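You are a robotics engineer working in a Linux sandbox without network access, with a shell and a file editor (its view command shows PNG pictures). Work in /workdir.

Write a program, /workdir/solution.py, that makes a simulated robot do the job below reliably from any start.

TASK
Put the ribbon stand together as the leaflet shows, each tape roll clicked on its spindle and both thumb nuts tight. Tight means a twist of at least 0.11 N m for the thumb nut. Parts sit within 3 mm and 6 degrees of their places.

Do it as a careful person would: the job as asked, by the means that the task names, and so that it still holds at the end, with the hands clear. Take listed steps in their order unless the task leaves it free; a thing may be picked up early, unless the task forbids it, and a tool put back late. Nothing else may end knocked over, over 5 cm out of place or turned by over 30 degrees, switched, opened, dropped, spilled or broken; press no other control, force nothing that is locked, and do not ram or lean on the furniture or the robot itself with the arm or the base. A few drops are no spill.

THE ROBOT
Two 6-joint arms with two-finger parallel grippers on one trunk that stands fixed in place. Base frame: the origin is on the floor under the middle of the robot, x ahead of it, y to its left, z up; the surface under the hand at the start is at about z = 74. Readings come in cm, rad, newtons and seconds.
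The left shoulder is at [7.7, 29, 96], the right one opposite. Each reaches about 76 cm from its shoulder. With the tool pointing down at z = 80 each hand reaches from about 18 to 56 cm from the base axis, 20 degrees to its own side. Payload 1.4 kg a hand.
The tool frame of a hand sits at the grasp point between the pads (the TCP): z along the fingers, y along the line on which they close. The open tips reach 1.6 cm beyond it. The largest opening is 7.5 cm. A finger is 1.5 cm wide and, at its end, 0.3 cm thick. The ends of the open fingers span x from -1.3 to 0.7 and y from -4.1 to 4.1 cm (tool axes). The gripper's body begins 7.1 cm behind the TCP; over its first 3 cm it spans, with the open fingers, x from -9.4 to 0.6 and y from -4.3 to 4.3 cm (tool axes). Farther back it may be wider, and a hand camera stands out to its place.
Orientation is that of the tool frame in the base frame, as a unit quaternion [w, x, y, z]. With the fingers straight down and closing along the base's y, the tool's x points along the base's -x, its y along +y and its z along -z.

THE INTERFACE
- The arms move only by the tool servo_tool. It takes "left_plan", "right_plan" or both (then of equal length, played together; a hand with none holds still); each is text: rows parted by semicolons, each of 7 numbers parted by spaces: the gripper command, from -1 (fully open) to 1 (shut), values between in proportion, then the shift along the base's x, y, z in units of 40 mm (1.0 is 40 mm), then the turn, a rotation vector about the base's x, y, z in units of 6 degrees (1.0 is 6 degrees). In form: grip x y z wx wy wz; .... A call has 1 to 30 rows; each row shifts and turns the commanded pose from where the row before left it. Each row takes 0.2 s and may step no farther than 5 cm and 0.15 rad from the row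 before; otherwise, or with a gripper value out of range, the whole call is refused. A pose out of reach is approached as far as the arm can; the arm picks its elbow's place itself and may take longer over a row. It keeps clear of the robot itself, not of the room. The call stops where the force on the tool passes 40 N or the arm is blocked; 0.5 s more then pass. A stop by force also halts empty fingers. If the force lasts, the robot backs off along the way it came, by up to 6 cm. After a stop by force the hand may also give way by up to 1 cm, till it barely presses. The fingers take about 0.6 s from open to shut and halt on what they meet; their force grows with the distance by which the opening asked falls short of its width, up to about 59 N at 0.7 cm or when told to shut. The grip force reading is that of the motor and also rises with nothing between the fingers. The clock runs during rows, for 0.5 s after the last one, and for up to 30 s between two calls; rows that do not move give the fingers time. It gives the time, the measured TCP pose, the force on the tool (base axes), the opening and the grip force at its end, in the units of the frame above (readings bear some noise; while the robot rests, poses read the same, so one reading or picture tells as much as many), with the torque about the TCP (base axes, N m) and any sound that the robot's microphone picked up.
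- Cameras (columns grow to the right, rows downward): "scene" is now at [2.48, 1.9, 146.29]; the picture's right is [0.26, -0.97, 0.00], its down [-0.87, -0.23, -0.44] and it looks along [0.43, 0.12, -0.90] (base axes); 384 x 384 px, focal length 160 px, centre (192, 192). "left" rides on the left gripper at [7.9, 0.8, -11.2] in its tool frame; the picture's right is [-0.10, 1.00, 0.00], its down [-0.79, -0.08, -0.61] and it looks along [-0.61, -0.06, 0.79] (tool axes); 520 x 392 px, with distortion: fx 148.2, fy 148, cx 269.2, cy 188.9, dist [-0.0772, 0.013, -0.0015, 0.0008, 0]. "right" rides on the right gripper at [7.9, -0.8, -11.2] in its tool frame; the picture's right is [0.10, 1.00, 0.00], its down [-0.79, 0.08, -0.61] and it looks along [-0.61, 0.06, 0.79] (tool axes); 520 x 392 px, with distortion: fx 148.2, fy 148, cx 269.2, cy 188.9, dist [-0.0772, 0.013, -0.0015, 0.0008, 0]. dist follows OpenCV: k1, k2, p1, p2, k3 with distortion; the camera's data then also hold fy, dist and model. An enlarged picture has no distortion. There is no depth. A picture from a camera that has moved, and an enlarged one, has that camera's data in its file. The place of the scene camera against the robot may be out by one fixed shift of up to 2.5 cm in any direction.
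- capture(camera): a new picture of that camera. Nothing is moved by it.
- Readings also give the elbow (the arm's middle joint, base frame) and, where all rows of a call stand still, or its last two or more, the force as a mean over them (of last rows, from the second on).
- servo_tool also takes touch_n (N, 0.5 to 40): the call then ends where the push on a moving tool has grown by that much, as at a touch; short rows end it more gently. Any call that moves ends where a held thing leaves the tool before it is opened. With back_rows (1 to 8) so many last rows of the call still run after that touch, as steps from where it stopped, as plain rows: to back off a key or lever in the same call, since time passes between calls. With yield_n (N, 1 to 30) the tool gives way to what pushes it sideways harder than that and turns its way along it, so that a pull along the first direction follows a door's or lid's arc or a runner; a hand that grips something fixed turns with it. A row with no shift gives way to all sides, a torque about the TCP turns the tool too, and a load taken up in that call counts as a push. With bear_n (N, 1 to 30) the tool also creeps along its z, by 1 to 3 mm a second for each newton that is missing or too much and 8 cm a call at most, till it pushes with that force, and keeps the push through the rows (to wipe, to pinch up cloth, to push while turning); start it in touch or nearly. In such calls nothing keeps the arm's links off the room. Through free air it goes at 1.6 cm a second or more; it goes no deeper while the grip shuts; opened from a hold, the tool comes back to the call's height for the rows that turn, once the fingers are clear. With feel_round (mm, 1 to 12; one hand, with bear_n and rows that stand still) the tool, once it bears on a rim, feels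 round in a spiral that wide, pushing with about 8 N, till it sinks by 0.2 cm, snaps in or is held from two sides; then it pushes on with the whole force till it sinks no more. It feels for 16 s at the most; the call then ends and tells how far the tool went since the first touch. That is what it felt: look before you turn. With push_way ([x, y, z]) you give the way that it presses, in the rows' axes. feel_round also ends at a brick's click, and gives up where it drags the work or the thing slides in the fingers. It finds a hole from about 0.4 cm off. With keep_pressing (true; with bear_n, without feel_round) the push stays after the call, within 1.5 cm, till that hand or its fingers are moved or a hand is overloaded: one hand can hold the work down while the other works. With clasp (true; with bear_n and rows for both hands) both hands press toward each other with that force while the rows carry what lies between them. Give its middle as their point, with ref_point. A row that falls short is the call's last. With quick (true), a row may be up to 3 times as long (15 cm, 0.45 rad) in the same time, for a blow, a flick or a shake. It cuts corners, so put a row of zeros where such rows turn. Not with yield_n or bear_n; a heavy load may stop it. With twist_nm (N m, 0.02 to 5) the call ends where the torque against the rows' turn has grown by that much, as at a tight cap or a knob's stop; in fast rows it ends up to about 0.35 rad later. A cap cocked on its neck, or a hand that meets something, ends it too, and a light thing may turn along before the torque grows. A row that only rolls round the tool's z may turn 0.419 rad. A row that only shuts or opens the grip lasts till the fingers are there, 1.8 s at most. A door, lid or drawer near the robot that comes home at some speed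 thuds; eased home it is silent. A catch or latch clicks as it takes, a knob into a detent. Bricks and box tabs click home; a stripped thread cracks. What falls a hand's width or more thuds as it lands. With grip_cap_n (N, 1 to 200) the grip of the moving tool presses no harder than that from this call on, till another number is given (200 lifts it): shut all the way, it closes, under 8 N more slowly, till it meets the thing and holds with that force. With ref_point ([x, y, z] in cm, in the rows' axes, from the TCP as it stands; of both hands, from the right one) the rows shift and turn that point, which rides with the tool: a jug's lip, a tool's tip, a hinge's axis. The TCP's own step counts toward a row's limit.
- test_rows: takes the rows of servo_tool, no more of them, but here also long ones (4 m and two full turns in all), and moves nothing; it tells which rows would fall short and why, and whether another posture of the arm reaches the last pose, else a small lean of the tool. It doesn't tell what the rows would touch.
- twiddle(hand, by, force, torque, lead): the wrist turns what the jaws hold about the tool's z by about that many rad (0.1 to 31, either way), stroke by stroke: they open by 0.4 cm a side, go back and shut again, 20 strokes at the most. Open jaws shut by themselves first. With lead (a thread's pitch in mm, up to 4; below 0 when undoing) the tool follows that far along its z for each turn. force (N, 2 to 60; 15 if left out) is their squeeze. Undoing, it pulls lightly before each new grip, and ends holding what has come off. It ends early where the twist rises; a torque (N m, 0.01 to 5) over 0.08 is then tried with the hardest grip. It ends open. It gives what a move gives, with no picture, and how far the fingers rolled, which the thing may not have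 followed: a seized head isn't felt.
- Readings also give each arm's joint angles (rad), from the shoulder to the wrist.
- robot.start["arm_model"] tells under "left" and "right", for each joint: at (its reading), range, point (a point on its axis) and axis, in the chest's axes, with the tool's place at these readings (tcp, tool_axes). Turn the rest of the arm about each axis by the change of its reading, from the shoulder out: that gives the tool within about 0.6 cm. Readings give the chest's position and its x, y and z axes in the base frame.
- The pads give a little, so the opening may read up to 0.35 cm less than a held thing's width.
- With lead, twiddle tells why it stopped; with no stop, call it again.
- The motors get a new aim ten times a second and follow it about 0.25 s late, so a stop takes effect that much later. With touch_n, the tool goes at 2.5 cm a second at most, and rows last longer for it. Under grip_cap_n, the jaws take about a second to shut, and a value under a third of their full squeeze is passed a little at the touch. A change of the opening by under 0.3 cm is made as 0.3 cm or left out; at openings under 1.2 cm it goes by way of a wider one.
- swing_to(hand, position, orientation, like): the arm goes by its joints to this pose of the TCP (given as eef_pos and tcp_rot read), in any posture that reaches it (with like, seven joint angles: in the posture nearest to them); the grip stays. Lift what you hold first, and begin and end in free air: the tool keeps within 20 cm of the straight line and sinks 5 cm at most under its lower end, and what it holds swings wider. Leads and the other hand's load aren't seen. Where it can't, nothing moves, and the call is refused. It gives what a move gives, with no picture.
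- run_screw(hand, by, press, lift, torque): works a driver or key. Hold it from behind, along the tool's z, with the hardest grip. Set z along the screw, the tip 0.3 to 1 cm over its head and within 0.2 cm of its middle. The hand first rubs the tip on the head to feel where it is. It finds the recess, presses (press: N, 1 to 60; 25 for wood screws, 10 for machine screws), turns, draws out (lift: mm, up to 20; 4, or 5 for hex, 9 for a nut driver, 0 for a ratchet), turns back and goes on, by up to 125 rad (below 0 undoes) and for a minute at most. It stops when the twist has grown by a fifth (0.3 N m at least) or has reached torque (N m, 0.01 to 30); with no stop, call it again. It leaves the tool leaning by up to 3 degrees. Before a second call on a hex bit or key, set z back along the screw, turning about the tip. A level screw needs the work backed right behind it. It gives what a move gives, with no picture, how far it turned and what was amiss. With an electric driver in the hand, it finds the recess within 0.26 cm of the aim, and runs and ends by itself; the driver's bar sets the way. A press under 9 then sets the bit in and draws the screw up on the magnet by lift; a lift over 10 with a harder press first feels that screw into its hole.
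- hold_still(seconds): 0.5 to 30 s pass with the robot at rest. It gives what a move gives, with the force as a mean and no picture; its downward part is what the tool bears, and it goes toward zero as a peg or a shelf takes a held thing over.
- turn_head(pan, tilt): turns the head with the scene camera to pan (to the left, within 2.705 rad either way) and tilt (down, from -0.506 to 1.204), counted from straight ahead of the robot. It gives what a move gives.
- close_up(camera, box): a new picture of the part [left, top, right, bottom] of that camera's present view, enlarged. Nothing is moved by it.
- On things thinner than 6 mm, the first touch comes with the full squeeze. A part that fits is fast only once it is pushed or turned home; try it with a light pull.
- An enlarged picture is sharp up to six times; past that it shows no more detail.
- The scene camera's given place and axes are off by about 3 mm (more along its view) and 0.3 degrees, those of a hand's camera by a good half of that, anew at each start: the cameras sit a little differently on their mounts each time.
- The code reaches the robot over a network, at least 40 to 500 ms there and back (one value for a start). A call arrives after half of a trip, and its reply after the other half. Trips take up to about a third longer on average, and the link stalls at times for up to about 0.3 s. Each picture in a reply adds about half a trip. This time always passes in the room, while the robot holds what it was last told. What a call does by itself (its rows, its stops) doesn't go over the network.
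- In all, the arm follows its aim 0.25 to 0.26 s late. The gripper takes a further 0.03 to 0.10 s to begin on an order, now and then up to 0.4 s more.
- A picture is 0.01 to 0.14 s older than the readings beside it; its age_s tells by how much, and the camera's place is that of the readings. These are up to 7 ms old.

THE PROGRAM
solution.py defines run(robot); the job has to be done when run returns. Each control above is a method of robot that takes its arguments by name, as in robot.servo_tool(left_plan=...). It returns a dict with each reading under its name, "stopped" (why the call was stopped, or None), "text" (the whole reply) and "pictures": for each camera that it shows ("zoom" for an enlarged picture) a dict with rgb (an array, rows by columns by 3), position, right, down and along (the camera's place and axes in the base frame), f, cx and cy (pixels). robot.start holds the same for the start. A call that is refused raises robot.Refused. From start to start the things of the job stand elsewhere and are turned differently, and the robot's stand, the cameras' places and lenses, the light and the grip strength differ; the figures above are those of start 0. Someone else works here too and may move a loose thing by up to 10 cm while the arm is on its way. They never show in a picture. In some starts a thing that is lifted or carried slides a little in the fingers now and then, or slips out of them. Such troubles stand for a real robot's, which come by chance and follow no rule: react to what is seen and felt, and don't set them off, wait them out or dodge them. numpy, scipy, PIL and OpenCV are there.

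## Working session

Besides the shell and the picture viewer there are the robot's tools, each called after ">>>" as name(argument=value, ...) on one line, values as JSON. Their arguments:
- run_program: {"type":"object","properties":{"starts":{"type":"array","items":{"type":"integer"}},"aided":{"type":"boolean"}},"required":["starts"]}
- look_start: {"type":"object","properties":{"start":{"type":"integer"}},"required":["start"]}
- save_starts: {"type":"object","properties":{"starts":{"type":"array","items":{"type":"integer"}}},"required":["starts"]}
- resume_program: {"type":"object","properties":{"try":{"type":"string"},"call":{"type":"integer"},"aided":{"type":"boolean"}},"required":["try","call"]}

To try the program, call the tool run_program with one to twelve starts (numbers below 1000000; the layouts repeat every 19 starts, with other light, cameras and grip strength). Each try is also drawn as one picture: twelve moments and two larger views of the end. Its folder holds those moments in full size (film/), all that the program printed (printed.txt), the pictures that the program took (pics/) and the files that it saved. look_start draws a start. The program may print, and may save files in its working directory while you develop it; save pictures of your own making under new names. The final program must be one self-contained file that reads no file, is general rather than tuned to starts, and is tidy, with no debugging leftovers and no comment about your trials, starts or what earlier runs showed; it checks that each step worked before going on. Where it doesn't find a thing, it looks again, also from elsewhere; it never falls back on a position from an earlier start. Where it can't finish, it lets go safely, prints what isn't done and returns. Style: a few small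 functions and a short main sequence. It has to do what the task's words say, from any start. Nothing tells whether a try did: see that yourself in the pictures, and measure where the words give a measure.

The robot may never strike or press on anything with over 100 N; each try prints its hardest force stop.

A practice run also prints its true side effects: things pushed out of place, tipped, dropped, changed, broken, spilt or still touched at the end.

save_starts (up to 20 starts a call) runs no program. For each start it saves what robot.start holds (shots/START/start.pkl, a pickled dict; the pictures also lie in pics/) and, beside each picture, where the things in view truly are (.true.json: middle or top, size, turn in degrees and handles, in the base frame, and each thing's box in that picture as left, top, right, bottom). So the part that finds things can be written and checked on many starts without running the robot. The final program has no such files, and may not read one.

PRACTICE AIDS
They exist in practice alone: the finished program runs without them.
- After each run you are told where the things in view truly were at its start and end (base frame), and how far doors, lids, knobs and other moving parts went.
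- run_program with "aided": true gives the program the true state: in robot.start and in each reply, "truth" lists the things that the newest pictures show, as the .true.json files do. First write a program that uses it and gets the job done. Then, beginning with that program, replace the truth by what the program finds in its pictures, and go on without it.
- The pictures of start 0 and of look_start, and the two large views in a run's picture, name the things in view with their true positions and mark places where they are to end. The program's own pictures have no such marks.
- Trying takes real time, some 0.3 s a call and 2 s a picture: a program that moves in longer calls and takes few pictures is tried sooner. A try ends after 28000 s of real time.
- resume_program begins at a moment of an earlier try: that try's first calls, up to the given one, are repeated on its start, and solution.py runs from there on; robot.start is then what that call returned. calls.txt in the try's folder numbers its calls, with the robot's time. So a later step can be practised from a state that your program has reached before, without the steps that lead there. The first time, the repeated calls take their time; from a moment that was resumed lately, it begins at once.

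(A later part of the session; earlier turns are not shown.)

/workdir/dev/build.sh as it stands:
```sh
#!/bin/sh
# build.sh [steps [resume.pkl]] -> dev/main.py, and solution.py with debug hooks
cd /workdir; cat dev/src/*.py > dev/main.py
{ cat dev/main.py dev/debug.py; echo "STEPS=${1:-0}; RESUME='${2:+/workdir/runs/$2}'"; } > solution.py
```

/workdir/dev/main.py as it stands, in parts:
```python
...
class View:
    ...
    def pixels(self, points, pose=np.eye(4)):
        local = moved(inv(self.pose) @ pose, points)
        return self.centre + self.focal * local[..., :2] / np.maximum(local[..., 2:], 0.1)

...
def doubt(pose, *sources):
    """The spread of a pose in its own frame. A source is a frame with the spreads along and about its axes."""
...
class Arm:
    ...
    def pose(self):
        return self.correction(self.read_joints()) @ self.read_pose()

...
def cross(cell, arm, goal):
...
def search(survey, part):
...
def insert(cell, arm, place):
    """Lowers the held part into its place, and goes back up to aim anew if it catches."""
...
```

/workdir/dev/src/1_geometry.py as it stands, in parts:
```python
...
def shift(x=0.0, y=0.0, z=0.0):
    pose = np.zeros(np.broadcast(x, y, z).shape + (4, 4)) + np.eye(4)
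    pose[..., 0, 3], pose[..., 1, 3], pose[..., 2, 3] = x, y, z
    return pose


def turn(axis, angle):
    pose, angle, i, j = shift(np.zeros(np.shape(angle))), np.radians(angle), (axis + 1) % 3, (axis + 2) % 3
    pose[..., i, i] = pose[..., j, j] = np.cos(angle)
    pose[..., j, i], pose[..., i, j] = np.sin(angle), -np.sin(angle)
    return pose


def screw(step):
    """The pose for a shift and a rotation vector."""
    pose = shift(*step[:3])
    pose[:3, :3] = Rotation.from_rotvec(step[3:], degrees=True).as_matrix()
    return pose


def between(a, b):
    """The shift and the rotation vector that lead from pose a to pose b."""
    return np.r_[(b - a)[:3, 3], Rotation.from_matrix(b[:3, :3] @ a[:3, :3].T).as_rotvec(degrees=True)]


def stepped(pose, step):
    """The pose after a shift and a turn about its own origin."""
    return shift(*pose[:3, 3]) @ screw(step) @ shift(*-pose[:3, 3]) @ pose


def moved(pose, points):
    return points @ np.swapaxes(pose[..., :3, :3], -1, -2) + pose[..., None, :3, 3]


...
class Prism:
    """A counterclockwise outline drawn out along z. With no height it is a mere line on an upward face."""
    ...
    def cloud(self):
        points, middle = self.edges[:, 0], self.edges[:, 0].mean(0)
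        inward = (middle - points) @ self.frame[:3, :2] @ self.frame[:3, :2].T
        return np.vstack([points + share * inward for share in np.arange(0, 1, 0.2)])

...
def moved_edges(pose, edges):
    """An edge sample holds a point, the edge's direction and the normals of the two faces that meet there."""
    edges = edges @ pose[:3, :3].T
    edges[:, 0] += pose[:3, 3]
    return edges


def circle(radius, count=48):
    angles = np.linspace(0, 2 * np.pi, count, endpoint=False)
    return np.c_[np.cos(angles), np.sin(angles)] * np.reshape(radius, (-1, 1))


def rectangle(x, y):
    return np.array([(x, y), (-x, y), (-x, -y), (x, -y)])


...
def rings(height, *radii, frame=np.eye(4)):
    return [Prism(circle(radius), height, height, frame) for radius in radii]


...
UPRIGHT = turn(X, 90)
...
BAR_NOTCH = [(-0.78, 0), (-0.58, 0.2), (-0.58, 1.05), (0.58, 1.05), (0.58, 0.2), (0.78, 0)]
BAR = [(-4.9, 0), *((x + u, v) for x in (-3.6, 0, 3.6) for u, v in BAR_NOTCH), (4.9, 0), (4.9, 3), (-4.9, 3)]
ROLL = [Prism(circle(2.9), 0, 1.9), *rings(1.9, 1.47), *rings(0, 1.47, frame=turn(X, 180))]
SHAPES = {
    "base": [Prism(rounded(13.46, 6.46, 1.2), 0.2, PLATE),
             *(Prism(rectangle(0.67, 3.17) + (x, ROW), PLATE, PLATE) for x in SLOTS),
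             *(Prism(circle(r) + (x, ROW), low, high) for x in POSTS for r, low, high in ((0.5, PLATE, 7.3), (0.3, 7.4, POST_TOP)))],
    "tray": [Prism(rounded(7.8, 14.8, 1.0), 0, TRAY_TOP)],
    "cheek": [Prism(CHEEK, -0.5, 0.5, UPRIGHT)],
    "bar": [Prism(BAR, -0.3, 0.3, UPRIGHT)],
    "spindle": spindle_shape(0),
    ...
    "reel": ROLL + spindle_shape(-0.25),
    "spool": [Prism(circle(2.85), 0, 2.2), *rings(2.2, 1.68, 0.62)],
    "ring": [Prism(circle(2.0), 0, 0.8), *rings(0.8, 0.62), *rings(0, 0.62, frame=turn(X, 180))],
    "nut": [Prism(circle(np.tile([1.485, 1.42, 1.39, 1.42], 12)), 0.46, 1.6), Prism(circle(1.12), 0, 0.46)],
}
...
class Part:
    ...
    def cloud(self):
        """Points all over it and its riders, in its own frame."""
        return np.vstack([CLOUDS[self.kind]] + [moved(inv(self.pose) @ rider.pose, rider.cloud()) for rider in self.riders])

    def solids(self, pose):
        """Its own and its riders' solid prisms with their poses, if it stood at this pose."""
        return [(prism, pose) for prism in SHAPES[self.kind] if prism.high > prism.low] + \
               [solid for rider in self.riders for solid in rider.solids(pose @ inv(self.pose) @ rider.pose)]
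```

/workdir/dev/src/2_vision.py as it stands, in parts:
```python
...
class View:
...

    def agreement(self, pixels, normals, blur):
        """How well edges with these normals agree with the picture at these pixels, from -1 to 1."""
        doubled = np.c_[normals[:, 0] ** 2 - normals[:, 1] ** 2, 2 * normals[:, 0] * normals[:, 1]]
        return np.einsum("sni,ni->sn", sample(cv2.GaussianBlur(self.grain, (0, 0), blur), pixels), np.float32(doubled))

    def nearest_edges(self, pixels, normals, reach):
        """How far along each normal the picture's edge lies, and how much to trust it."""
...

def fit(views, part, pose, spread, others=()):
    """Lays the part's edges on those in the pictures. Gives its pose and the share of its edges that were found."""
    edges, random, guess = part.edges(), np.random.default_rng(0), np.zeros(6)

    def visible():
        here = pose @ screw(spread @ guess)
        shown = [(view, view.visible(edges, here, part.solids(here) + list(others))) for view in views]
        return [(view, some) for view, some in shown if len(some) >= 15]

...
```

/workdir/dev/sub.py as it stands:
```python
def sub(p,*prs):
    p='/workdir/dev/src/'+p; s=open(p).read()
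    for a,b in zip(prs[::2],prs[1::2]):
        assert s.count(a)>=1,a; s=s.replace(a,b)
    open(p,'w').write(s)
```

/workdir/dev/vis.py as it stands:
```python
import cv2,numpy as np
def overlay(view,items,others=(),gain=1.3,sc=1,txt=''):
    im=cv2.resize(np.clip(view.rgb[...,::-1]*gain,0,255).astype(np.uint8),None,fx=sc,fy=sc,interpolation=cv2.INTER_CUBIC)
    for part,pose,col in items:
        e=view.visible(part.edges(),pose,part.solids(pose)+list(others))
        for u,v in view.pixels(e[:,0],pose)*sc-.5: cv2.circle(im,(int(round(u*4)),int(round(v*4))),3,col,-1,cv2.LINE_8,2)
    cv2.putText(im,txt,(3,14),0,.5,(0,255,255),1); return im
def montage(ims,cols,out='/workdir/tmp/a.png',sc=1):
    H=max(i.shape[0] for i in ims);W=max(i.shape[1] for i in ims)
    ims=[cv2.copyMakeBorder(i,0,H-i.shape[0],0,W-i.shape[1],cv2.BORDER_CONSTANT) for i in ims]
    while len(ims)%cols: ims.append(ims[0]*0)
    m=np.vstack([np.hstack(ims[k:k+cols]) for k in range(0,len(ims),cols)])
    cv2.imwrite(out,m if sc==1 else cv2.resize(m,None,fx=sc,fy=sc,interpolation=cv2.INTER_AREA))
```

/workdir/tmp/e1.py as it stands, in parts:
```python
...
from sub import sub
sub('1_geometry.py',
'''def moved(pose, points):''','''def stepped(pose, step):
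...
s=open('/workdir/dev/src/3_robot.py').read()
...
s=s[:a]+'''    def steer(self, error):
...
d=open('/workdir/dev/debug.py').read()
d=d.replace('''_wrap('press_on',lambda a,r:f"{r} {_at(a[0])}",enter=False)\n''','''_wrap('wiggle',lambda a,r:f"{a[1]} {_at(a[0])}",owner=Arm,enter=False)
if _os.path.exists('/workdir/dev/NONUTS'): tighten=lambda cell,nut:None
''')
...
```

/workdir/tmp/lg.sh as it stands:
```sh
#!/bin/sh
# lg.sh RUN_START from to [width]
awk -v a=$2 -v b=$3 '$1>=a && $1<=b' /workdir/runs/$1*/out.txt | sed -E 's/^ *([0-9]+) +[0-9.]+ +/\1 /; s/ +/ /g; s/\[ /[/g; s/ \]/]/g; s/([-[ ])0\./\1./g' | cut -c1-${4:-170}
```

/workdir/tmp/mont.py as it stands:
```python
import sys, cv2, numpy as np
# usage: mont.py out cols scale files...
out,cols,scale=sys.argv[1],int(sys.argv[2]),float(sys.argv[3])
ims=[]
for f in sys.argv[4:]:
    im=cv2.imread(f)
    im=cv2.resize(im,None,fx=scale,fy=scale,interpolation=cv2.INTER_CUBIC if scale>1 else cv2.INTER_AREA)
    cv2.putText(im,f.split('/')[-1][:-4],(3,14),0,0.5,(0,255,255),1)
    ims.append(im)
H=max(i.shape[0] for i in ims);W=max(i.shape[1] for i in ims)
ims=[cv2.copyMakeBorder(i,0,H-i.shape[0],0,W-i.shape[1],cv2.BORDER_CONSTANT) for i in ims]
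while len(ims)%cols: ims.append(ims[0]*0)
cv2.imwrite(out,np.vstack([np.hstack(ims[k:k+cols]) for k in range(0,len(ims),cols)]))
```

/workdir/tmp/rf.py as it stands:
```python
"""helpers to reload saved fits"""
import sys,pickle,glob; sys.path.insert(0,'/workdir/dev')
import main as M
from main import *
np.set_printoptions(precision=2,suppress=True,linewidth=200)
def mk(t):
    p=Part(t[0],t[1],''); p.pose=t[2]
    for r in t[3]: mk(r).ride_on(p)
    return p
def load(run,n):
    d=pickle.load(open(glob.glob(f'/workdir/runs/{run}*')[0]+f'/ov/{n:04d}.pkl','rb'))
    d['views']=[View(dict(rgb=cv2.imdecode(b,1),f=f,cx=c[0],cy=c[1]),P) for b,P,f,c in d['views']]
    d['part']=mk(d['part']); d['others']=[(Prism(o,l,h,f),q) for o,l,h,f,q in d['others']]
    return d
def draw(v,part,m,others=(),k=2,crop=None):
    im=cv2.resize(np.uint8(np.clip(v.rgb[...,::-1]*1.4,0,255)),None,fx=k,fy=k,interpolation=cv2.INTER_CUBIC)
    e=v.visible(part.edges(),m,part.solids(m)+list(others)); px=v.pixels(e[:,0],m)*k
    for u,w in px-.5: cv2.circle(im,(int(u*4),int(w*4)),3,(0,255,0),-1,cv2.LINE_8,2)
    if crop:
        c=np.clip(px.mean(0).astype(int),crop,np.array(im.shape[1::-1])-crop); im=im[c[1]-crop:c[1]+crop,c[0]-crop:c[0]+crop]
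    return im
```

View /workdir/tmp/a.png

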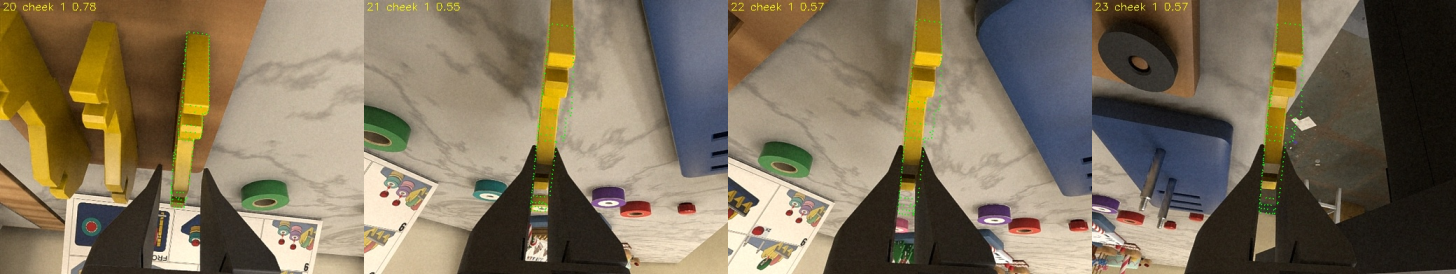

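```bash
cd /workdir && cat > tmp/sl.py <<'E'
"""held-part fits whose true pose departs from the one at pick"""
import sys,re,glob,numpy as np
np.set_printoptions(precision=1,suppress=True)
num=lambda s:np.array(s.replace(',',' ').split(),float)
for f in sorted(sum([glob.glob(f'/workdir/runs/{a}*/out.txt') for a in sys.argv[1:]],[])):
    held=None; out=[]
    for l in open(f):
        m=re.search(r'fit#(\d+) (.*?) ([\d.]+) d \[(.*?)\](?: \| true \[(.*?)\] y(\S+) t(\d+) err \[(.*?)\])?',l)
        if m and m[5]:
            e=num(m[8]); d=num(m[4])
            if held and m[2]==held[0]:
                tl=int(m[7]); tl=min(abs(tl-k) for k in(0,90,180))
                if abs(e[2]-held[1][2])>.55 or abs(d[:3]).max()>.55 or (tl>4 and 'roll' not in m[2]): out.append(f"#{m[1]} {m[2]} sh{m[3]} d{d[:3]} derr{e-held[1]} t{m[7]}"); held=None
            last=(m[2],e)
        if re.search(r'pick \[',l): held=last
        if '=====' in l or 'offset' in l or re.search(r' pick  ',l): held=None
    print(f.split('/')[-2],'; '.join(out))
E
python3 tmp/sl.py 030 032; tmp/lg.sh 032_start132 642 690 150| grep -v cross; tmp/lg.sh 032_start124 250 285 150| grep -v cross
```

```text
030_start1 #13 cheek 1 sh0.74 d[-0.3 -0.   0. ] derr[-0.1  0.2  0.7] t1
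030_start6 
030_start7 #17 cheek 1 sh0.75 d[-0.5 -0.5 -0.2] derr[-1.1 -0.1  0.8] t2; #33 cheek 2 sh0.81 d[-0.2 -0.1 -0. ] derr[-0.1  1.2  2.9] t2; #62 bar 1 sh0.86 d[ 0.2 -0.7  0.9] derr[-0.5  0.2  0.7] t0
030_start9 #21 cheek 1 sh0.84 d[-0. -0.  0.] derr[-0.7  0.1  0.6] t2; #34 cheek 2 sh0.88 d[ 0.2  0.1 -0.1] derr[-0.8  0.4  0.8] t0; #45 bar 1 sh0.72 d[-0.3 -0.4 -0.6] derr[-0.7  0.  -0.2] t0; #153 nut 1 sh0.49 d[0.1 0.1 0.1] derr[ 0.1 -0.1  0.6] t2
032_start114 #20 cheek 1 sh0.68 d[ 0.1 -0.5  0.3] derr[ 0.2 -0.1  0.6] t0; #28 cheek 2 sh0.74 d[ 0.1 -0.3  0.2] derr[0.2 0.  0.6] t0; #36 cheek 3 sh0.80 d[ 0.2 -0.3  0.2] derr[0.3 0.3 0.7] t0; #39 bar 1 sh0.70 d[-0.   0.5 -0.6] derr[-0.1  0.7 -0.4] t1; #115 ring 2 sh0.76 d[ 0.2 -0.   0. ] derr[-0.1  0.5 -0.7] t1
032_start116 
032_start117 #13 cheek 1 sh0.84 d[0.2 0.2 0.1] derr[-0.1  0.3 -0.6] t1; #42 bar 1 sh0.85 d[ 0.1 -0.3  0.8] derr[-0.1 -0.1  1. ] t0
032_start118 #21 cheek 1 sh0.55 d[ 0.1  0.2 -0. ] derr[-0.3  0.1  1.7] t8
032_start119 #30 cheek 2 sh0.64 d[-0.  -0.1 -0.3] derr[0.5 0.7 1.4] t8; #49 cheek 2 sh0.75 d[0.3 0.8 0.3] derr[0.3 0.9 0.5] t5
032_start124 #29 cheek 2 sh0.81 d[ 0.   0.1 -0.1] derr[0.3 0.7 0.7] t1; #37 cheek 3 sh0.83 d[-0.1  0.1  0.1] derr[0.3 0.7 0.7] t2; #45 bar 1 sh0.72 d[-0.4  0.3  0. ] derr[0.3 0.9 0.9] t0; #100 green roll sh0.67 d[0.  0.1 0.1] derr[-0.2  0.5  0.7] t89; #129 ring 1 sh0.85 d[ 0.1 -0.1 -0.1] derr[0.5 0.5 0.4] t6
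032_start130 #37 bar 1 sh0.74 d[-0.2 -0.5 -0.4] derr[ 0.5 -0.3 -0.7] t1
032_start132 #31 cheek 2 sh0.72 d[ 0.4 -0.2  0.2] derr[0.3 0.4 0.7] t0; #34 cheek 3 sh0.80 d[-0.  -0.3  0.3] derr[0.3 0.6 0.6] t4; #42 bar 1 sh0.78 d[ 0.1  0.3 -1.2] derr[ 0.2  0.4 -1.1] t1; #79 green roll sh0.84 d[-0.2 -0.2  0.1] derr[-0.1 -0.5  0.7] t1; #120 ring 2 sh0.56 d[ 0.  -0.1  0.1] derr[ 0.1  0.3 -0.6] t1
642 fit#116 base .63 d [.05 .05 .09 -.24 .22 .1] | true [43.8, 10.9, 78.3] y58 t0 err [.22 -.38 .09]
642 fit#117 ring 1 .85 d [. -.02 .06 -.59 -.16 .42] | true [44.4, 12.6, 78.8] y135 t0 err [.15 -.3 .14]
642 offset [2] ring 1 [.06 .75]
642 ===== 13 install ring 2 real 967
642 route [0] ring 2 left spot None [1. .54 .37] None
642 pick left ring 2 
646 fit#118 ring 2 .87 d [.99 -1.6 .71 -1.01 -.37 -.05] | true [34.5, -17.9, 77.0] y-96 t0 err [-.04 -.73 .71]
651 lower [5] left -1.01 err [.28 -.28 1.01 -.55 -.51 .02] F[-3. 7.8 -.2] lead [.5 -.2 .3 -.1 -.2 .]
652 fit#119 ring 2 .81 d [.15 .11 -.05 -.05 .02 .03] | true [34.5, -17.9, 77.0] y-96 t0 err [.11 -.62 .66]
658 lower [6] left -.52 err [.07 -.05 .52 -.17 -.02 -.01] F[4.2 -8.2 -.2] lead [.2 -.1 -.1 .3 -.2 -.]
659 pick [17] [34.38 -18.22 78.39] yaw -37 tilt 21 F[-1.2 2.2 -.2] w 3.87
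659 insert left 
664 fit#120 ring 2 .56 d [.01 -.05 .11 -.27 -.06 .06] | true [48.2, 18.9, 85.1] y-122 t1 err [.19 -.33 .04]
664 fit#121 base .71 d [.04 .14 .12 -.32 -.32 .31] | true [43.8, 10.9, 78.3] y58 t0 err [.17 -.29 .12]
668 lower [4] left -.25 err [.04 -.09 .25 .05 -.19 -.09] F[-5.5 .6 .2] lead [.1 -.1 -.2 .2 . -.2]
669 fit#122 ring 2 .57 d [-.1 -.07 -.03 .02 .1 .02] | true [48.1, 19.2, 83.4] y-122 t1 err [.2 -.4 -.04]
669 fit#123 base .66 d [-.05 -.01 .03 -.04 .13 .14] | true [43.8, 10.9, 78.3] y58 t0 err [.13 -.29 .14]
670 lower [1] left -.00 err [.02 .18 . -.09 -.25 .13] F[4.6 .6 -.6] lead [.1 .1 -.2 .1 -.2 -.1]
677 lower [7] left 1.30 err [.07 .02 -1.36 .11 .03 .01] F[-1. -.4 1.9] lead [.2 .3 -.4 .8 -.1 .3]
678 wiggle [1] .45 [48.33 19.17 80.17] yaw -61 tilt 20 F[-2.9 -.1 3.7]
680 lower [2] left 1.29 err [-. .06 -1.37 .39 -.04 -.22] F[.3 -.7 2.8] lead [.1 .3 -.4 .8 -.2 -.2]
681 wiggle [1] .65 [48.33 19.17 80.15] yaw -62 tilt 21 F[-4.6 .4 3.5]
683 lower [2] left 1.29 err [.06 .13 -1.42 .44 -.03 .2] F[-5.1 -.6 -.5] lead [.2 .3 -.4 .7 -. .2]
686 fit#124 ring 2 .55 d [.09 .02 .04 .04 -.04 .06] | true [48.3, 19.5, 84.5] y-122 t1 err [.23 -.31 .03]
686 fit#125 base .74 d [.09 .04 .14 -.12 -.68 -.17] | true [43.8, 10.9, 78.3] y58 t0 err [.18 -.27 .14]
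688 lower [2] left .07 err [-.02 -.18 -.07 -.15 .12 -.35] F[-3.7 .3 .4] lead [-. -.3 -. -. -.3 -.4]
689 fit#126 ring 2 .55 d [-.07 -.12 .02 -.08 -.06 .01] | true [48.2, 19.4, 83.8] y-122 t1 err [.21 -.54 .01]
689 fit#127 base .65 d [-.1 -.17 -. -.11 -.09 -.17] | true [43.8, 10.9, 78.3] y58 t0 err [.07 -.44 .13]
255 fit#45 bar 1 .72 d [-.43 .26 .03 1.94 2.57 2.88] | true [31.1, 20.5, 83.3] y-76 t0 err [.11 -.45 1.13]
255 fit#46 base .73 d [-.16 .18 .45 1.25 .95 .48] | true [38.1, 13.6, 78.3] y-75 t0 err [.04 .02 .45]
256 lower [1] left -.01 err [.12 -.05 .01 .07 -.62 -.64] F[2.1 4. -.4] lead [.1 .1 .4 .4 -.1 -.1]
257 fit#47 bar 1 .68 d [.05 .06 -.15 -.03 -1.27 -.75] | true [31.1, 20.1, 82.1] y-77 t1 err [.1 -.32 .98]
257 fit#48 base .75 d [.07 -.02 .05 -.03 .06 -.04] | true [38.1, 13.6, 78.3] y-75 t0 err [.11 . .5]
263 lower [6] left .06 err [-.01 -.02 -.06 -.29 .12 -.07] F[-2.5 -3.4 -.3] lead [.1 -.1 -.1 -.4 .5 -.3]
267 lower [4] left 2.02 err [.07 -.15 -2.2 -.67 -.29 -.25] F[1.4 1.9 1.1] lead [.1 -.2 -.5 -.7 .6 -.4]
268 wiggle [1] .45 [32.03 17.42 83.77] yaw 102 tilt 30 F[-1.7 -3.1 1.8]
270 lower [2] left 2.01 err [.01 -.2 -2.12 -1.09 -.24 -.29] F[.7 .1 .6] lead [.1 -.3 -.4 -.9 .4 -.8]
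271 wiggle [1] .65 [32.01 17.42 83.81] yaw 102 tilt 31 F[1.5 3.1 1.7]
273 lower [2] left 2.00 err [-.02 -.15 -2.21 -1.04 -.13 -.36] F[-2.3 -4.2 -.1] lead [.1 -.3 -.5 -.8 .5 -.7]
277 fit#49 bar 1 .69 d [-.15 .2 -.33 -2.43 1.29 .7] | true [31.1, 19.6, 82.8] y-77 t2 err [.11 -.11 .68]
277 fit#50 base .74 d [. .02 .43 1.31 .72 -.54] | true [38.1, 13.6, 78.3] y-75 t0 err [.09 .02 .42]
279 lower [2] left -.11 err [-.02 -.01 .11 .16 .2 .4] F[4.4 5.4 -.6] lead [.1 .2 .5 .6 -.2 -.]
280 fit#51 bar 1 .80 d [.02 .1 -.14 .08 -1.96 -.54] | true [31.5, 19.8, 82.4] y-79 t2 err [-.02 .06 .53]
280 fit#52 base .67 d [-.05 .04 .02 .14 .03 .08] | true [38.1, 13.6, 78.3] y-75 t0 err [.04 .05 .45]
```

```bash
cd /workdir/tmp && grep -h "fit#.* bar 1" ../runs/032_start{124,117,132}/out.txt | sed 's/.*fit#//' | cut -d' ' -f1,4 | tr '\n' ';'; cat > n1.py <<'E'
from rf import *
from vis import montage
ims=[]
for run,n in (('032_start124',43),('032_start124',44),('032_start124',45),('032_start124',47),('032_start117',36),('032_start117',37),('032_start132',42),('032_start132',44)):
    d=load(run,n); v=d['views'][0]; im=draw(v,d['part'],d['m'],k=2); px=v.pixels(d['part'].cloud(),d['m'])*2; c=int(np.clip(px[:,0].mean(),90,950))
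    ims.append(np.uint8(255*(im[:,c-90:c+90]/255)**.6))
montage(ims,8,sc=1)
E
python3 n1.py
```

```text
43 0.92;44 0.83;45 0.72;47 0.68;49 0.69;51 0.80;53 0.78;55 0.74;57 0.80;59 0.81;62 0.82;35 0.96;36 0.96;37 0.73;39 0.78;42 0.85;40 0.95;41 0.91;42 0.78;44 0.80;47 0.72;
```

View /workdir/tmp/a.png

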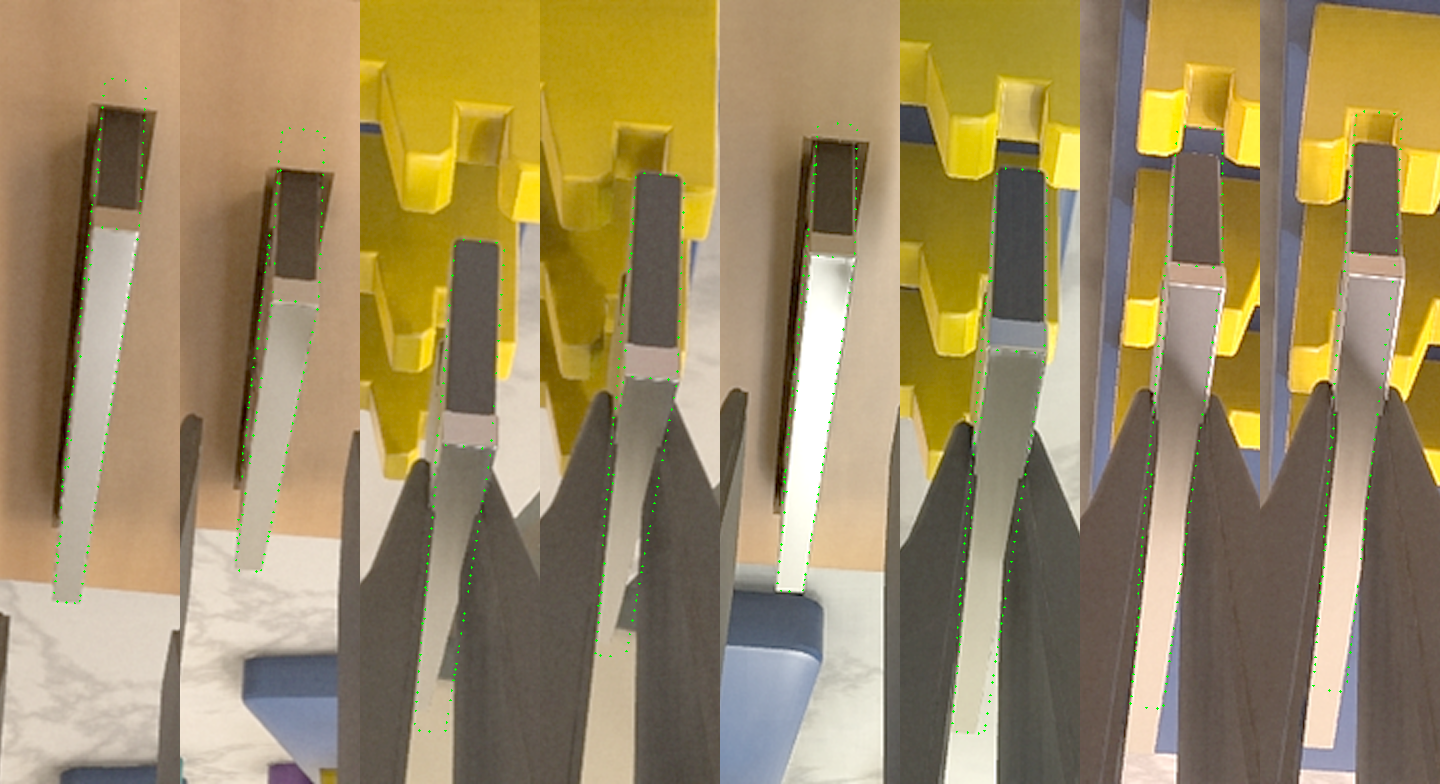

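```bash
cd /workdir/tmp && cat > bm0.py <<'E'
from rf import *
import re
ev=[]
for f in sorted(sum([glob.glob(f'/workdir/runs/{a}*/out.txt') for a in sys.argv[1:]],[])):
    run=f.split('/')[-2]; L=[l for l in open(f)]; mode=None; first=False
    F=[]
    for l in L:
        if re.search(r'\d  +(pick|insert|put_down|tighten|carry_base) ',l) and '[' not in l: mode=l.split()[2]; k=0
        m=re.search(r'fit#(\d+) (.*?) ([\d.]+) d',l)
        if m: F.append((int(m[1]),m[2],mode,k,l.split()[0])); k+=1
        if ' offset ' in l: F[-2:]=[(a,b,'offset',0,e) for a,b,c,d,e in F[-2:]]
    for a,b in zip(F,F[1:]):
        if a[2]=='insert' and b[1]=='base' and a[1]!='base' and a[4]==b[4] and a[3]<5: ev.append((run,a[0],b[0],a[1],a[3]))
pickle.dump(ev,open('ev.pkl','wb')); print(len(ev))
d=load(*ev[0][:2]); print([t for t in d['truth'] if 'base' in t['name'] or 'bar' in t['name']])
E
python3 bm0.py 030 032
```

```text
Traceback (most recent call last):
  File "/workdir/tmp/bm0.py", line 10, in <module>
    if m: F.append((int(m[1]),m[2],mode,k,l.split()[0])); k+=1
                                        ^
NameError: name 'k' is not defined. Did you mean: 'mk'?
```

```bash
cd /workdir/tmp && sed -i 's/mode=None; first=False/mode=None; k=0/' bm0.py && python3 bm0.py 030 032
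```

```text
222
[{'name': 'ribbon stand base', 'centre': [39.5, -0.5, 78.3], 'size': [27.0, 13.0, 8.6], 'yaw': -92.0, 'tilt': 0, 'foot_top_z': [74.0, 82.6]}, {'name': 'tear bar', 'centre': [40.0, -25.2, 76.5], 'size': [9.8, 0.6, 3.0], 'yaw': -94.0, 'tilt': 0, 'foot_top_z': [75.0, 78.0]}]
```

```bash
cd /workdir && cp -r dev/src tmp/src_032 && python3 - <<'E'
s=open('dev/src/2_vision.py').read()
a=s.index('def fit(')
s=s[:a]+'''import os; BAL=float(os.environ.get('BAL',0.05)); DIL=float(os.environ.get('DIL',0.4)); GAIN=float(os.environ.get('GAIN',300))  #DEV
def balance(normals):
    """Weights that give a few edges of one direction nearly as much say as many of another."""
    weights = 1 / (((normals @ normals.T) ** 8).sum(1) + BAL * len(normals))
    return weights / weights.mean()


def fit(views, part, pose, spread, others=()):
    """Lays the part's edges on those in the pictures. Gives its pose and the share of its edges that were found."""
    edges, random, guess = part.edges(), np.random.default_rng(0), np.zeros(6)

    def visible():
        here = pose @ screw(spread @ guess)
        shown = [(view, view.visible(edges, here, part.solids(here) + list(others))) for view in views]
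        return [(view, some) for view, some in shown if len(some) >= 15]

    def traces(shown):
        poses = np.array([pose @ screw(spread @ (guess + step)) for step in 0.01 * np.eye(7, 6, -1)])
        for view, some in shown:
            pixels, normals, shifts = view.traces(some, poses)
            yield view, pixels, normals, shifts / 0.01, (shifts * normals).sum(2).T / 0.01, balance(normals)

    scale, shown = np.inf, visible()
    while shown and scale > 2.5:
        lines = list(traces([(view, some[::len(some) // 300 + 1]) for view, some in shown]))
        slopes = np.vstack([line[4] * np.sqrt(line[5])[:, None] for line in lines])
        effect = slopes.T @ slopes / len(slopes)
        steps = random.normal(size=(1500, 6)) @ np.linalg.cholesky(1.5 * inv(np.eye(6) + effect / scale ** 2)).T
        steps[0], scale = 0, min(scale, np.sqrt(np.trace(effect))) * 0.42
        scores = sum(view.agreement(pixels + np.tensordot(steps, shifts, 1), normals, np.clip(scale / 2, 1, 12)) @ weights
                     for view, pixels, normals, shifts, _, weights in lines)
        guess += steps[np.argmax(scores / (scores.std() + 1e-9) - 0.08 * ((guess + steps) ** 2).sum(1))]
    shown, found = visible(), 0.0
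    for reach in (5, 4, 3, 2, 2) if shown else ():
        lines = [(np.c_[slopes, DIL * view.outward(some, pose @ screw(spread @ guess), normals)], weights, *view.nearest_edges(pixels, normals, reach))
                 for (view, pixels, normals, _, slopes, weights), (_, some) in zip(traces(shown), shown)]
        slopes, weights, offsets, trust = (np.concatenate(column) for column in zip(*lines))
        step = np.zeros(7)
        for _ in range(4):
            misses = offsets - slopes @ step
            weighted = slopes.T * weights * trust / (1 + (3 * misses / reach) ** 2) * min(4, GAIN / len(trust))
            step = np.linalg.solve(weighted @ slopes + np.eye(7), weighted @ offsets - np.r_[guess, 0])
        guess += step[:6]
        found = np.average((trust > 0.3) & (abs(misses) < 1.5), weights=weights)
    return pose @ screw(spread @ guess), found
'''
s=s.replace('''    def agreement(self''','''    def outward(self, edges, pose, normals):
        """1 for samples on an outline whose normal points out of the part, -1 if it points in, 0 for inner edges."""
        points, _, one, other = np.swapaxes(moved_edges(pose, edges), 0, 1)
        front = [((self.pose[:3, 3] - points) * normal).sum(1) > 0 for normal in (one, other)]
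        return (front[0] ^ front[1]) * np.sign(((self.pixels(points + 0.01 * (one + other)) - self.pixels(points)) * normals).sum(1))

    def agreement(self''')
open('dev/src/2_vision.py','w').write(s)
E
sh dev/build.sh; cd tmp; cat > bm.py <<'E'
from rf import *
import collections,os,time
CEN=dict(cheek=(-.9,0,1.95),bar=(0,0,1.5),reel=(0,0,.95),spool=(0,0,1.1),ring=(0,0,.4),nut=(0,0,.9))
KEY=dict(cheek='cheek',bar='bar',reel='roll',spool='spool',ring='ring',nut='nut')
def rel(h,b,m,bm):
    kind=h['part'].kind; c=moved(m,np.array([CEN[kind]]))[0]
    B=[t for t in h['truth'] if 'stand base' in t['name']]; T=[t for t in h['truth'] if KEY[kind] in t['name']]
    if not B or not T: return None
    Bt=shift(*B[0]['centre'][:2],74)@turn(Z,B[0]['yaw'])
    cs=[moved(bm@inv(Bt),np.array([t['centre']]))[0] for t in T]; k=np.argmin([norm(x-c) for x in cs])
    if norm(cs[k]-c)>2.5: return None
    tool=[a for a,l in h['arms'] if l][0]; fwd=-tool[:3,0]*(1,1,0); fwd/=norm(fwd); e=c-cs[k]
    tl=np.degrees(np.arccos(np.clip((inv(bm)@m)[2,2],-1,1)))
    return np.array([e@fwd,e@np.cross([0,0,1],fwd),e[2],tl-T[k]['tilt']])
def events(kinds=None,ks=(0,2)):
    for run,a,b,name,k in pickle.load(open('/workdir/tmp/ev.pkl','rb')):
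        if k in ks and (not kinds or any(x in name for x in kinds)): yield run,a,name,k,load(run,a),load(run,b)
if __name__=='__main__':
    R=collections.defaultdict(list); hold=None
    for run,a,name,k,h,b in events(sys.argv[1:]):
        tool=[x for x,l in h['arms'] if l][0]
        if os.environ.get('OLD'): m,s,bm=h['m'],h['share'],b['m']
        else:
            m,s=fit(h['views'],h['part'],h['pose'] if k==0 else tool@hold,h['spread'],h['others']); hold=inv(tool)@m
            bm=b['m'] if not os.environ.get('BASE') else fit(b['views'],b['part'],b['pose'],b['spread'],b['others'])[0]
        e=rel(h,b,m,bm)
        if e is None: continue
        if abs(e[:3]).max()>.45: print(' ',run,a,name,k,'%.2f'%s,e)
        if abs(e[:3]).max()<.9 and k==2: R[h['part'].kind].append(np.r_[e,s])
    for k,v in R.items(): v=np.array(v); print(k,len(v),'mean',v.mean(0),'sd',v.std(0),'minshare %.2f'%v[:,4].min())
E
OLD=1 python3 bm.py > o1.txt & DIL=0.001 python3 bm.py > o2.txt; wait; cat o1.txt; echo; cat o2.txt
```

```text
  030_start7 33 cheek 2 0 0.81 [ 0.38  0.34  2.23 -1.44]
  030_start9 45 bar 1 0 0.72 [-0.44  0.11 -0.5   9.9 ]
  030_start9 47 bar 1 2 0.69 [-0.1   0.03 -0.83 -0.39]
  030_start9 149 nut 1 2 0.54 [-0.01  0.03  0.6  -1.33]
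  032_start119 30 cheek 2 0 0.64 [-0.06  0.03  1.09 -6.09]
  032_start119 32 cheek 2 2 0.61 [-0.13  0.02  1.01 -5.67]
  032_start132 42 bar 1 0 0.78 [-0.15  0.11 -0.75  1.63]
  032_start132 44 bar 1 2 0.80 [-0.15  0.11 -0.87  0.98]
cheek 28 mean [-0.01  0.03  0.   -0.01  0.81] sd [0.09 0.04 0.11 0.59 0.04] minshare 0.73
bar 9 mean [-0.06  0.12 -0.17 -0.59  0.67] sd [0.13 0.13 0.38 0.79 0.09] minshare 0.49
reel 16 mean [-0.02 -0.04  0.06 -0.21  0.9 ] sd [0.06 0.06 0.04 0.66 0.04] minshare 0.79
spool 26 mean [-0.1   0.    0.18 -1.44  0.85] sd [0.07 0.08 0.08 0.75 0.03] minshare 0.74
ring 14 mean [ 0.   -0.   -0.01 -0.66  0.75] sd [0.11 0.06 0.08 0.32 0.07] minshare 0.57
nut 7 mean [-0.1   0.02  0.27 -0.84  0.77] sd [0.11 0.05 0.17 0.26 0.15] minshare 0.54

  030_start7 33 cheek 2 0 0.83 [ 0.37  0.33  2.24 -1.42]
  030_start7 57 bar 1 0 0.56 [-0.52  0.23  0.78  2.  ]
  030_start7 59 bar 1 2 0.50 [-0.42  0.25  0.7   0.58]
  032_start117 37 bar 1 0 0.74 [-0.47  0.22  0.22  1.25]
  032_start119 30 cheek 2 0 0.58 [-0.06  0.03  1.09 -6.1 ]
  032_start119 32 cheek 2 2 0.54 [-0.13  0.02  1.01 -5.62]
  032_start132 42 bar 1 0 0.72 [-0.63  0.09  0.31  2.58]
  032_start132 44 bar 1 2 0.71 [-0.76  0.05  0.45  0.82]
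cheek 28 mean [-0.02  0.03  0.02 -0.05  0.79] sd [0.07 0.04 0.06 0.49 0.04] minshare 0.72
bar 9 mean [-0.17  0.11  0.13  0.8   0.7 ] sd [0.25 0.15 0.31 1.24 0.07] minshare 0.50
reel 16 mean [-0.02 -0.04  0.06 -0.2   0.89] sd [0.06 0.06 0.04 0.67 0.04] minshare 0.81
spool 26 mean [-0.09  0.    0.17 -1.25  0.84] sd [0.08 0.08 0.07 1.02 0.04] minshare 0.73
ring 14 mean [ 0.   -0.   -0.01 -0.67  0.74] sd [0.11 0.06 0.09 0.28 0.07] minshare 0.57
nut 7 mean [-0.13  0.02  0.24 -0.86  0.86] sd [0.11 0.05 0.1  0.28 0.05] minshare 0.77
```

```bash
cd /workdir/tmp && cat > bm2.py <<'E'
from bm import *
from vis import montage
kind=sys.argv[1]
E=[x for x in events([kind],(0,2,4))][:16]
print([(t['name'],t['size']) for t in E[0][4]['truth'] if kind in t['name']][:1])
def truepose(h,b):
    e=rel(h,b,h['m'],b['m']); tool=[a for a,l in h['arms'] if l][0]; fwd=-tool[:3,0]*(1,1,0); fwd/=norm(fwd)
    P=shift(*-(e[0]*fwd+e[1]*np.cross([0,0,1],fwd)+(0,0,e[2])))@h['m']
    if kind=='bar':
        c=P@shift(z=1.5); up=b['m'][:3,2]; ax=np.cross(P[:3,2],up); P=stepped(c,np.r_[0,0,0,np.degrees(ax)])@shift(z=-1.5)
    return P
E=[x for x in E if rel(x[4],x[5],x[4]['m'],x[5]['m']) is not None]
P0=[truepose(h,b) for *_,h,b in E]
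def model(p):
    if kind=='bar':
        tb,ts,hs,lb,ls=p
        body=[(-lb, 0), *((x + u, v) for x in (-3.6, 0, 3.6) for u, v in BAR_NOTCH), (lb, 0), (lb, hs), (-lb, hs)]
        return [Prism(body,-tb,tb,UPRIGHT),Prism(rectangle(ls,ts),hs,3)]
    if kind=='spool':
        R,f,r,a,h=p
        return [Prism(circle(R),0,f),Prism(circle(r),f,2.2-f),Prism(circle(R),2.2-f,2.2),*rings(2.2,a,h)]
    if kind=='nut':
        a,b,rc,r,dr=p
        return [Prism(circle(np.tile([r,r-.69*dr,r-dr,r-.69*dr],12)),a,b),Prism(circle(rc),0,a)]
p,steps=dict(bar=([.28,.3,2.6,4.9,4.9],[.02,.02,.05,.04,.04]),spool=([2.9,.15,2.75,1.68,.62],[.03,.04,.06,.03,.02]),nut=([.46,1.6,1.12,1.5,.1],[.04,.04,.03,.02,.02]))[kind]; p=np.array(p)
def ev(p):
    SHAPES[kind]=model(p); tot=[];out=[]
    for (*_,h,b),P in zip(E,P0):
        m,s=fit(h['views'],h['part'],P,doubt(P,(P,(.04,.04,.02,.7,.7,5 if kind=='nut' else 1)))); v=h['views'][0]
        e=v.visible(h['part'].edges(),m,h['part'].solids(m)); px,nr,_=v.traces(e,np.array([m,m]))
        tot.append(np.average(v.agreement(px[None],nr,.7)[0],weights=balance(nr))); out.append(m)
    return np.mean(tot),out
best,poses=ev(p); print(p,best)
for it in range(4):
    for k,st in enumerate(steps):
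        for sg in (1,-1):
            q=p.copy(); q[k]+=sg*st/(1+it//2); s,P=ev(q)
            if s>best: best,p,poses=s,q,P; break
np.set_printoptions(precision=3); print(p,best, np.mean([between(a,b)[2] for a,b in zip(P0,poses)]))
SHAPES[kind]=model(p)
montage([draw(x[4]['views'][0],x[4]['part'],P,crop=230) for x,P in zip(E,poses)][::3][:3],3,sc=1,out=f'/workdir/tmp/{kind}.png')
E
export DIL=0.001; (python3 bm2.py bar; python3 bm2.py nut) > o1.txt 2>&1 & python3 bm2.py spool; wait; cat o1.txt; python3 mont.py a.png 1 0.9 bar.png spool.png
```

```text
[('pink ribbon spool', [5.7, 5.7, 2.2])]
[2.9  0.15 2.75 1.68 0.62] 0.776864239213944
[2.87  0.05  2.72  1.695 0.57 ] 0.869596731398411 0.05056876308103586
[('tear bar', [9.8, 0.6, 3.0])]
[0.28 0.3  2.6  4.9  4.9 ] 0.6769218575017181
[0.27 0.28 2.6  4.92 4.92] 0.7017152639292916 -0.0013874262668567283
[('thumb nut', [3.0, 3.0, 1.8])]
[0.46 1.6  1.12 1.5  0.1 ] 0.7243504814158485
[0.42  1.6   1.165 1.52  0.1  ] 0.7391475422442364 -0.007778658114127602
```

View /workdir/tmp/a.png

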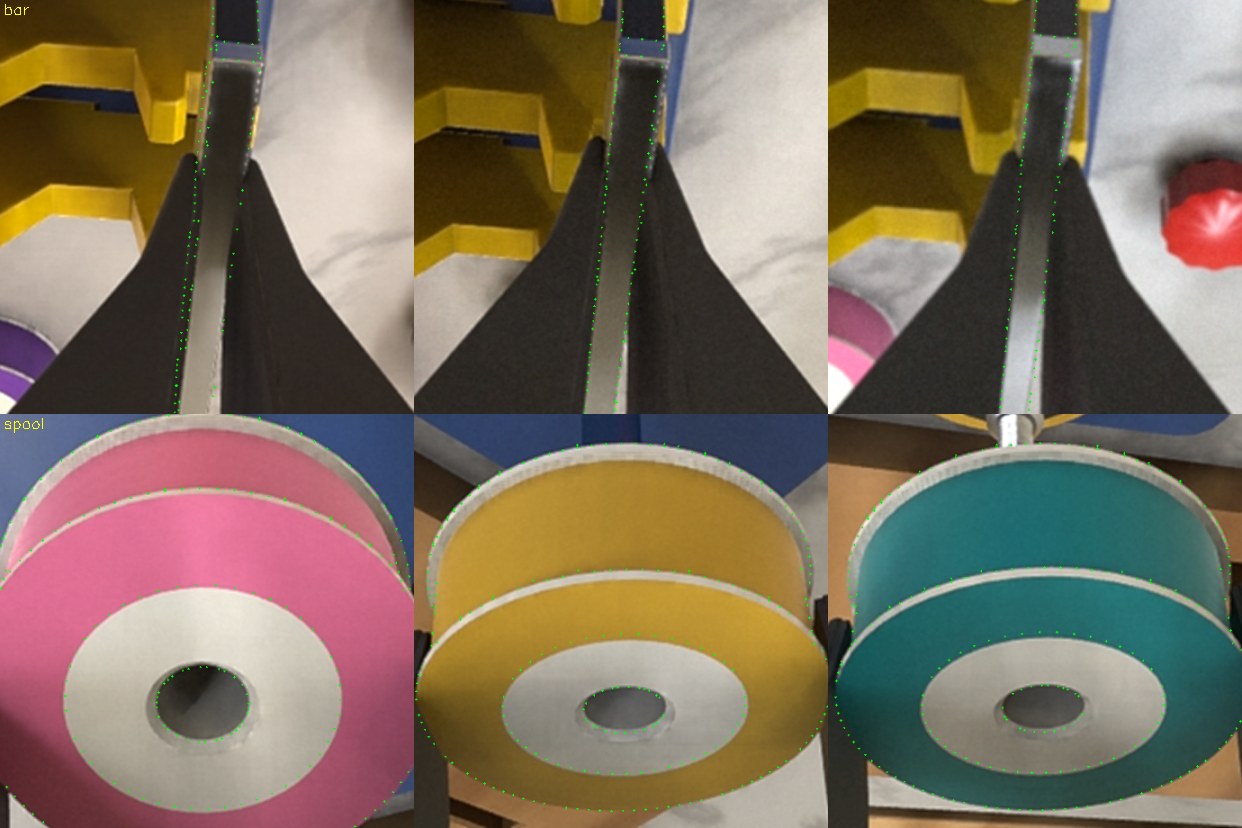

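```bash
cd /workdir && python3 - <<'E'
import sys; sys.path.insert(0,'dev')
from sub import sub
sub('1_geometry.py','(4.9, 0), (4.9, 3), (-4.9, 3)]','(4.9, 0), (4.9, 2.6), (-4.9, 2.6)]',
'[Prism(BAR, -0.3, 0.3, UPRIGHT)]','[Prism(BAR, -0.27, 0.27, UPRIGHT), Prism(rectangle(4.92, 0.29), 2.6, 3)]',
'''[Prism(circle(2.85), 0, 2.2), *rings(2.2, 1.68, 0.62)]''','''[Prism(circle(2.86), 0, 0.12), Prism(circle(2.72), 0.12, 2.08), Prism(circle(2.86), 2.08, 2.2),
              *rings(2.2, 1.69), *rings(2.05, 0.56)]''',
'[1.485, 1.42, 1.39, 1.42], 12)), 0.46, 1.6), Prism(circle(1.12), 0, 0.46)','[1.52, 1.45, 1.42, 1.45], 12)), 0.42, 1.6), Prism(circle(1.16), 0, 0.42)')
E
sh dev/build.sh; cd tmp; cat > bm3.py <<'E'
from bm import *
R=collections.defaultdict(list)
for run,a,name,k,h,b in events(None,(0,)):
    e=rel(h,b,h['pose'],b['m'])
    if e is not None and abs(e[:3]).max()<.95: R[h['part'].kind].append(e)
for k,v in R.items(): v=np.array(v); print(k,len(v),'prior mean',v.mean(0),'sd',v.std(0),'max',abs(v).max(0))
E
(python3 bm3.py; DIL=0.001 python3 bm.py) > o1.txt & DIL=0.5 python3 bm.py > o2.txt; wait; cat o1.txt; echo; cat o2.txt
```

```text
cheek 27 prior mean [ 0.08 -0.01 -0.01 -0.17] sd [0.21 0.13 0.16 0.7 ] max [0.6  0.35 0.39 2.19]
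bar 9 prior mean [-0.43 -0.03  0.35  0.68] sd [0.24 0.17 0.18 0.79] max [0.72 0.39 0.66 1.62]
reel 16 prior mean [-0.02 -0.06 -0.03 -0.33] sd [0.09 0.1  0.06 0.53] max [0.19 0.25 0.13 1.3 ]
spool 26 prior mean [-0.09 -0.02  0.07 -0.33] sd [0.12 0.12 0.1  0.65] max [0.41 0.26 0.34 1.86]
ring 14 prior mean [-0.   -0.08 -0.01 -0.02] sd [0.11 0.1  0.09 0.61] max [0.22 0.26 0.16 1.43]
nut 7 prior mean [-0.15 -0.04  0.15  0.16] sd [0.12 0.15 0.14 0.6 ] max [0.24 0.23 0.34 0.98]
  030_start7 33 cheek 2 0 0.83 [ 0.37  0.33  2.24 -1.42]
  030_start7 57 bar 1 0 0.59 [-0.4   0.23  0.61  1.14]
  030_start7 59 bar 1 2 0.58 [-0.34  0.21  0.58  1.29]
  032_start119 30 cheek 2 0 0.58 [-0.06  0.03  1.09 -6.1 ]
  032_start119 32 cheek 2 2 0.54 [-0.13  0.02  1.01 -5.62]
  032_start124 45 bar 1 0 0.77 [-0.48  0.18  0.56  2.62]
  032_start124 47 bar 1 2 0.74 [-0.46  0.23  0.47  0.45]
  032_start132 44 bar 1 2 0.81 [-0.34  0.05  0.49  1.27]
cheek 28 mean [-0.02  0.03  0.02 -0.05  0.79] sd [0.07 0.04 0.06 0.49 0.04] minshare 0.72
bar 9 mean [-0.2   0.1   0.29  0.29  0.72] sd [0.17 0.13 0.22 0.67 0.07] minshare 0.58
reel 16 mean [-0.02 -0.04  0.06 -0.2   0.89] sd [0.06 0.06 0.04 0.67 0.04] minshare 0.81
spool 26 mean [-0.08 -0.    0.16 -0.48  0.88] sd [0.09 0.08 0.1  0.79 0.05] minshare 0.66
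ring 14 mean [ 0.   -0.   -0.01 -0.67  0.74] sd [0.11 0.06 0.09 0.28 0.07] minshare 0.57
nut 7 mean [ 0.05  0.    0.01 -0.79  0.85] sd [0.08 0.05 0.14 0.13 0.07] minshare 0.74

  030_start1 37 bar 1 0 0.70 [-0.4   0.23  0.72  0.98]
  030_start1 39 bar 1 2 0.70 [-0.43  0.21  0.79  0.42]
  030_start7 33 cheek 2 0 0.83 [ 0.36  0.33  2.24 -1.45]
  030_start7 57 bar 1 0 0.62 [-0.52  0.22  0.8   0.38]
  030_start7 59 bar 1 2 0.65 [-0.41  0.23  0.69  0.85]
  032_start119 30 cheek 2 0 0.58 [-0.05  0.03  1.08 -6.06]
  032_start119 32 cheek 2 2 0.54 [-0.13  0.02  1.01 -5.64]
  032_start124 45 bar 1 0 0.76 [-0.53  0.16  0.6   2.56]
  032_start124 47 bar 1 2 0.77 [-0.54  0.23  0.55  0.41]
  032_start130 37 bar 1 0 0.75 [-0.46 -0.12  0.65  1.1 ]
  032_start130 39 bar 1 2 0.66 [-0.4  -0.11  0.62  0.67]
  032_start132 42 bar 1 0 0.86 [-0.38  0.08  0.51  1.97]
  032_start132 44 bar 1 2 0.78 [-0.41  0.06  0.57  1.33]
cheek 28 mean [-0.03  0.03  0.02 -0.03  0.78] sd [0.08 0.04 0.06 0.52 0.04] minshare 0.69
bar 9 mean [-0.28  0.1   0.41  0.49  0.73] sd [0.2  0.13 0.29 0.47 0.06] minshare 0.65
reel 16 mean [-0.05 -0.04  0.09 -0.19  0.89] sd [0.06 0.06 0.05 0.64 0.04] minshare 0.80
spool 26 mean [-0.13  0.    0.24 -0.72  0.9 ] sd [0.09 0.08 0.1  0.84 0.07] minshare 0.69
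ring 14 mean [ 0.01  0.   -0.01 -0.69  0.74] sd [0.11 0.06 0.1  0.19 0.07] minshare 0.58
nut 7 mean [-0.06  0.01  0.12 -0.56  0.84] sd [0.17 0.05 0.16 0.31 0.08] minshare 0.71
```

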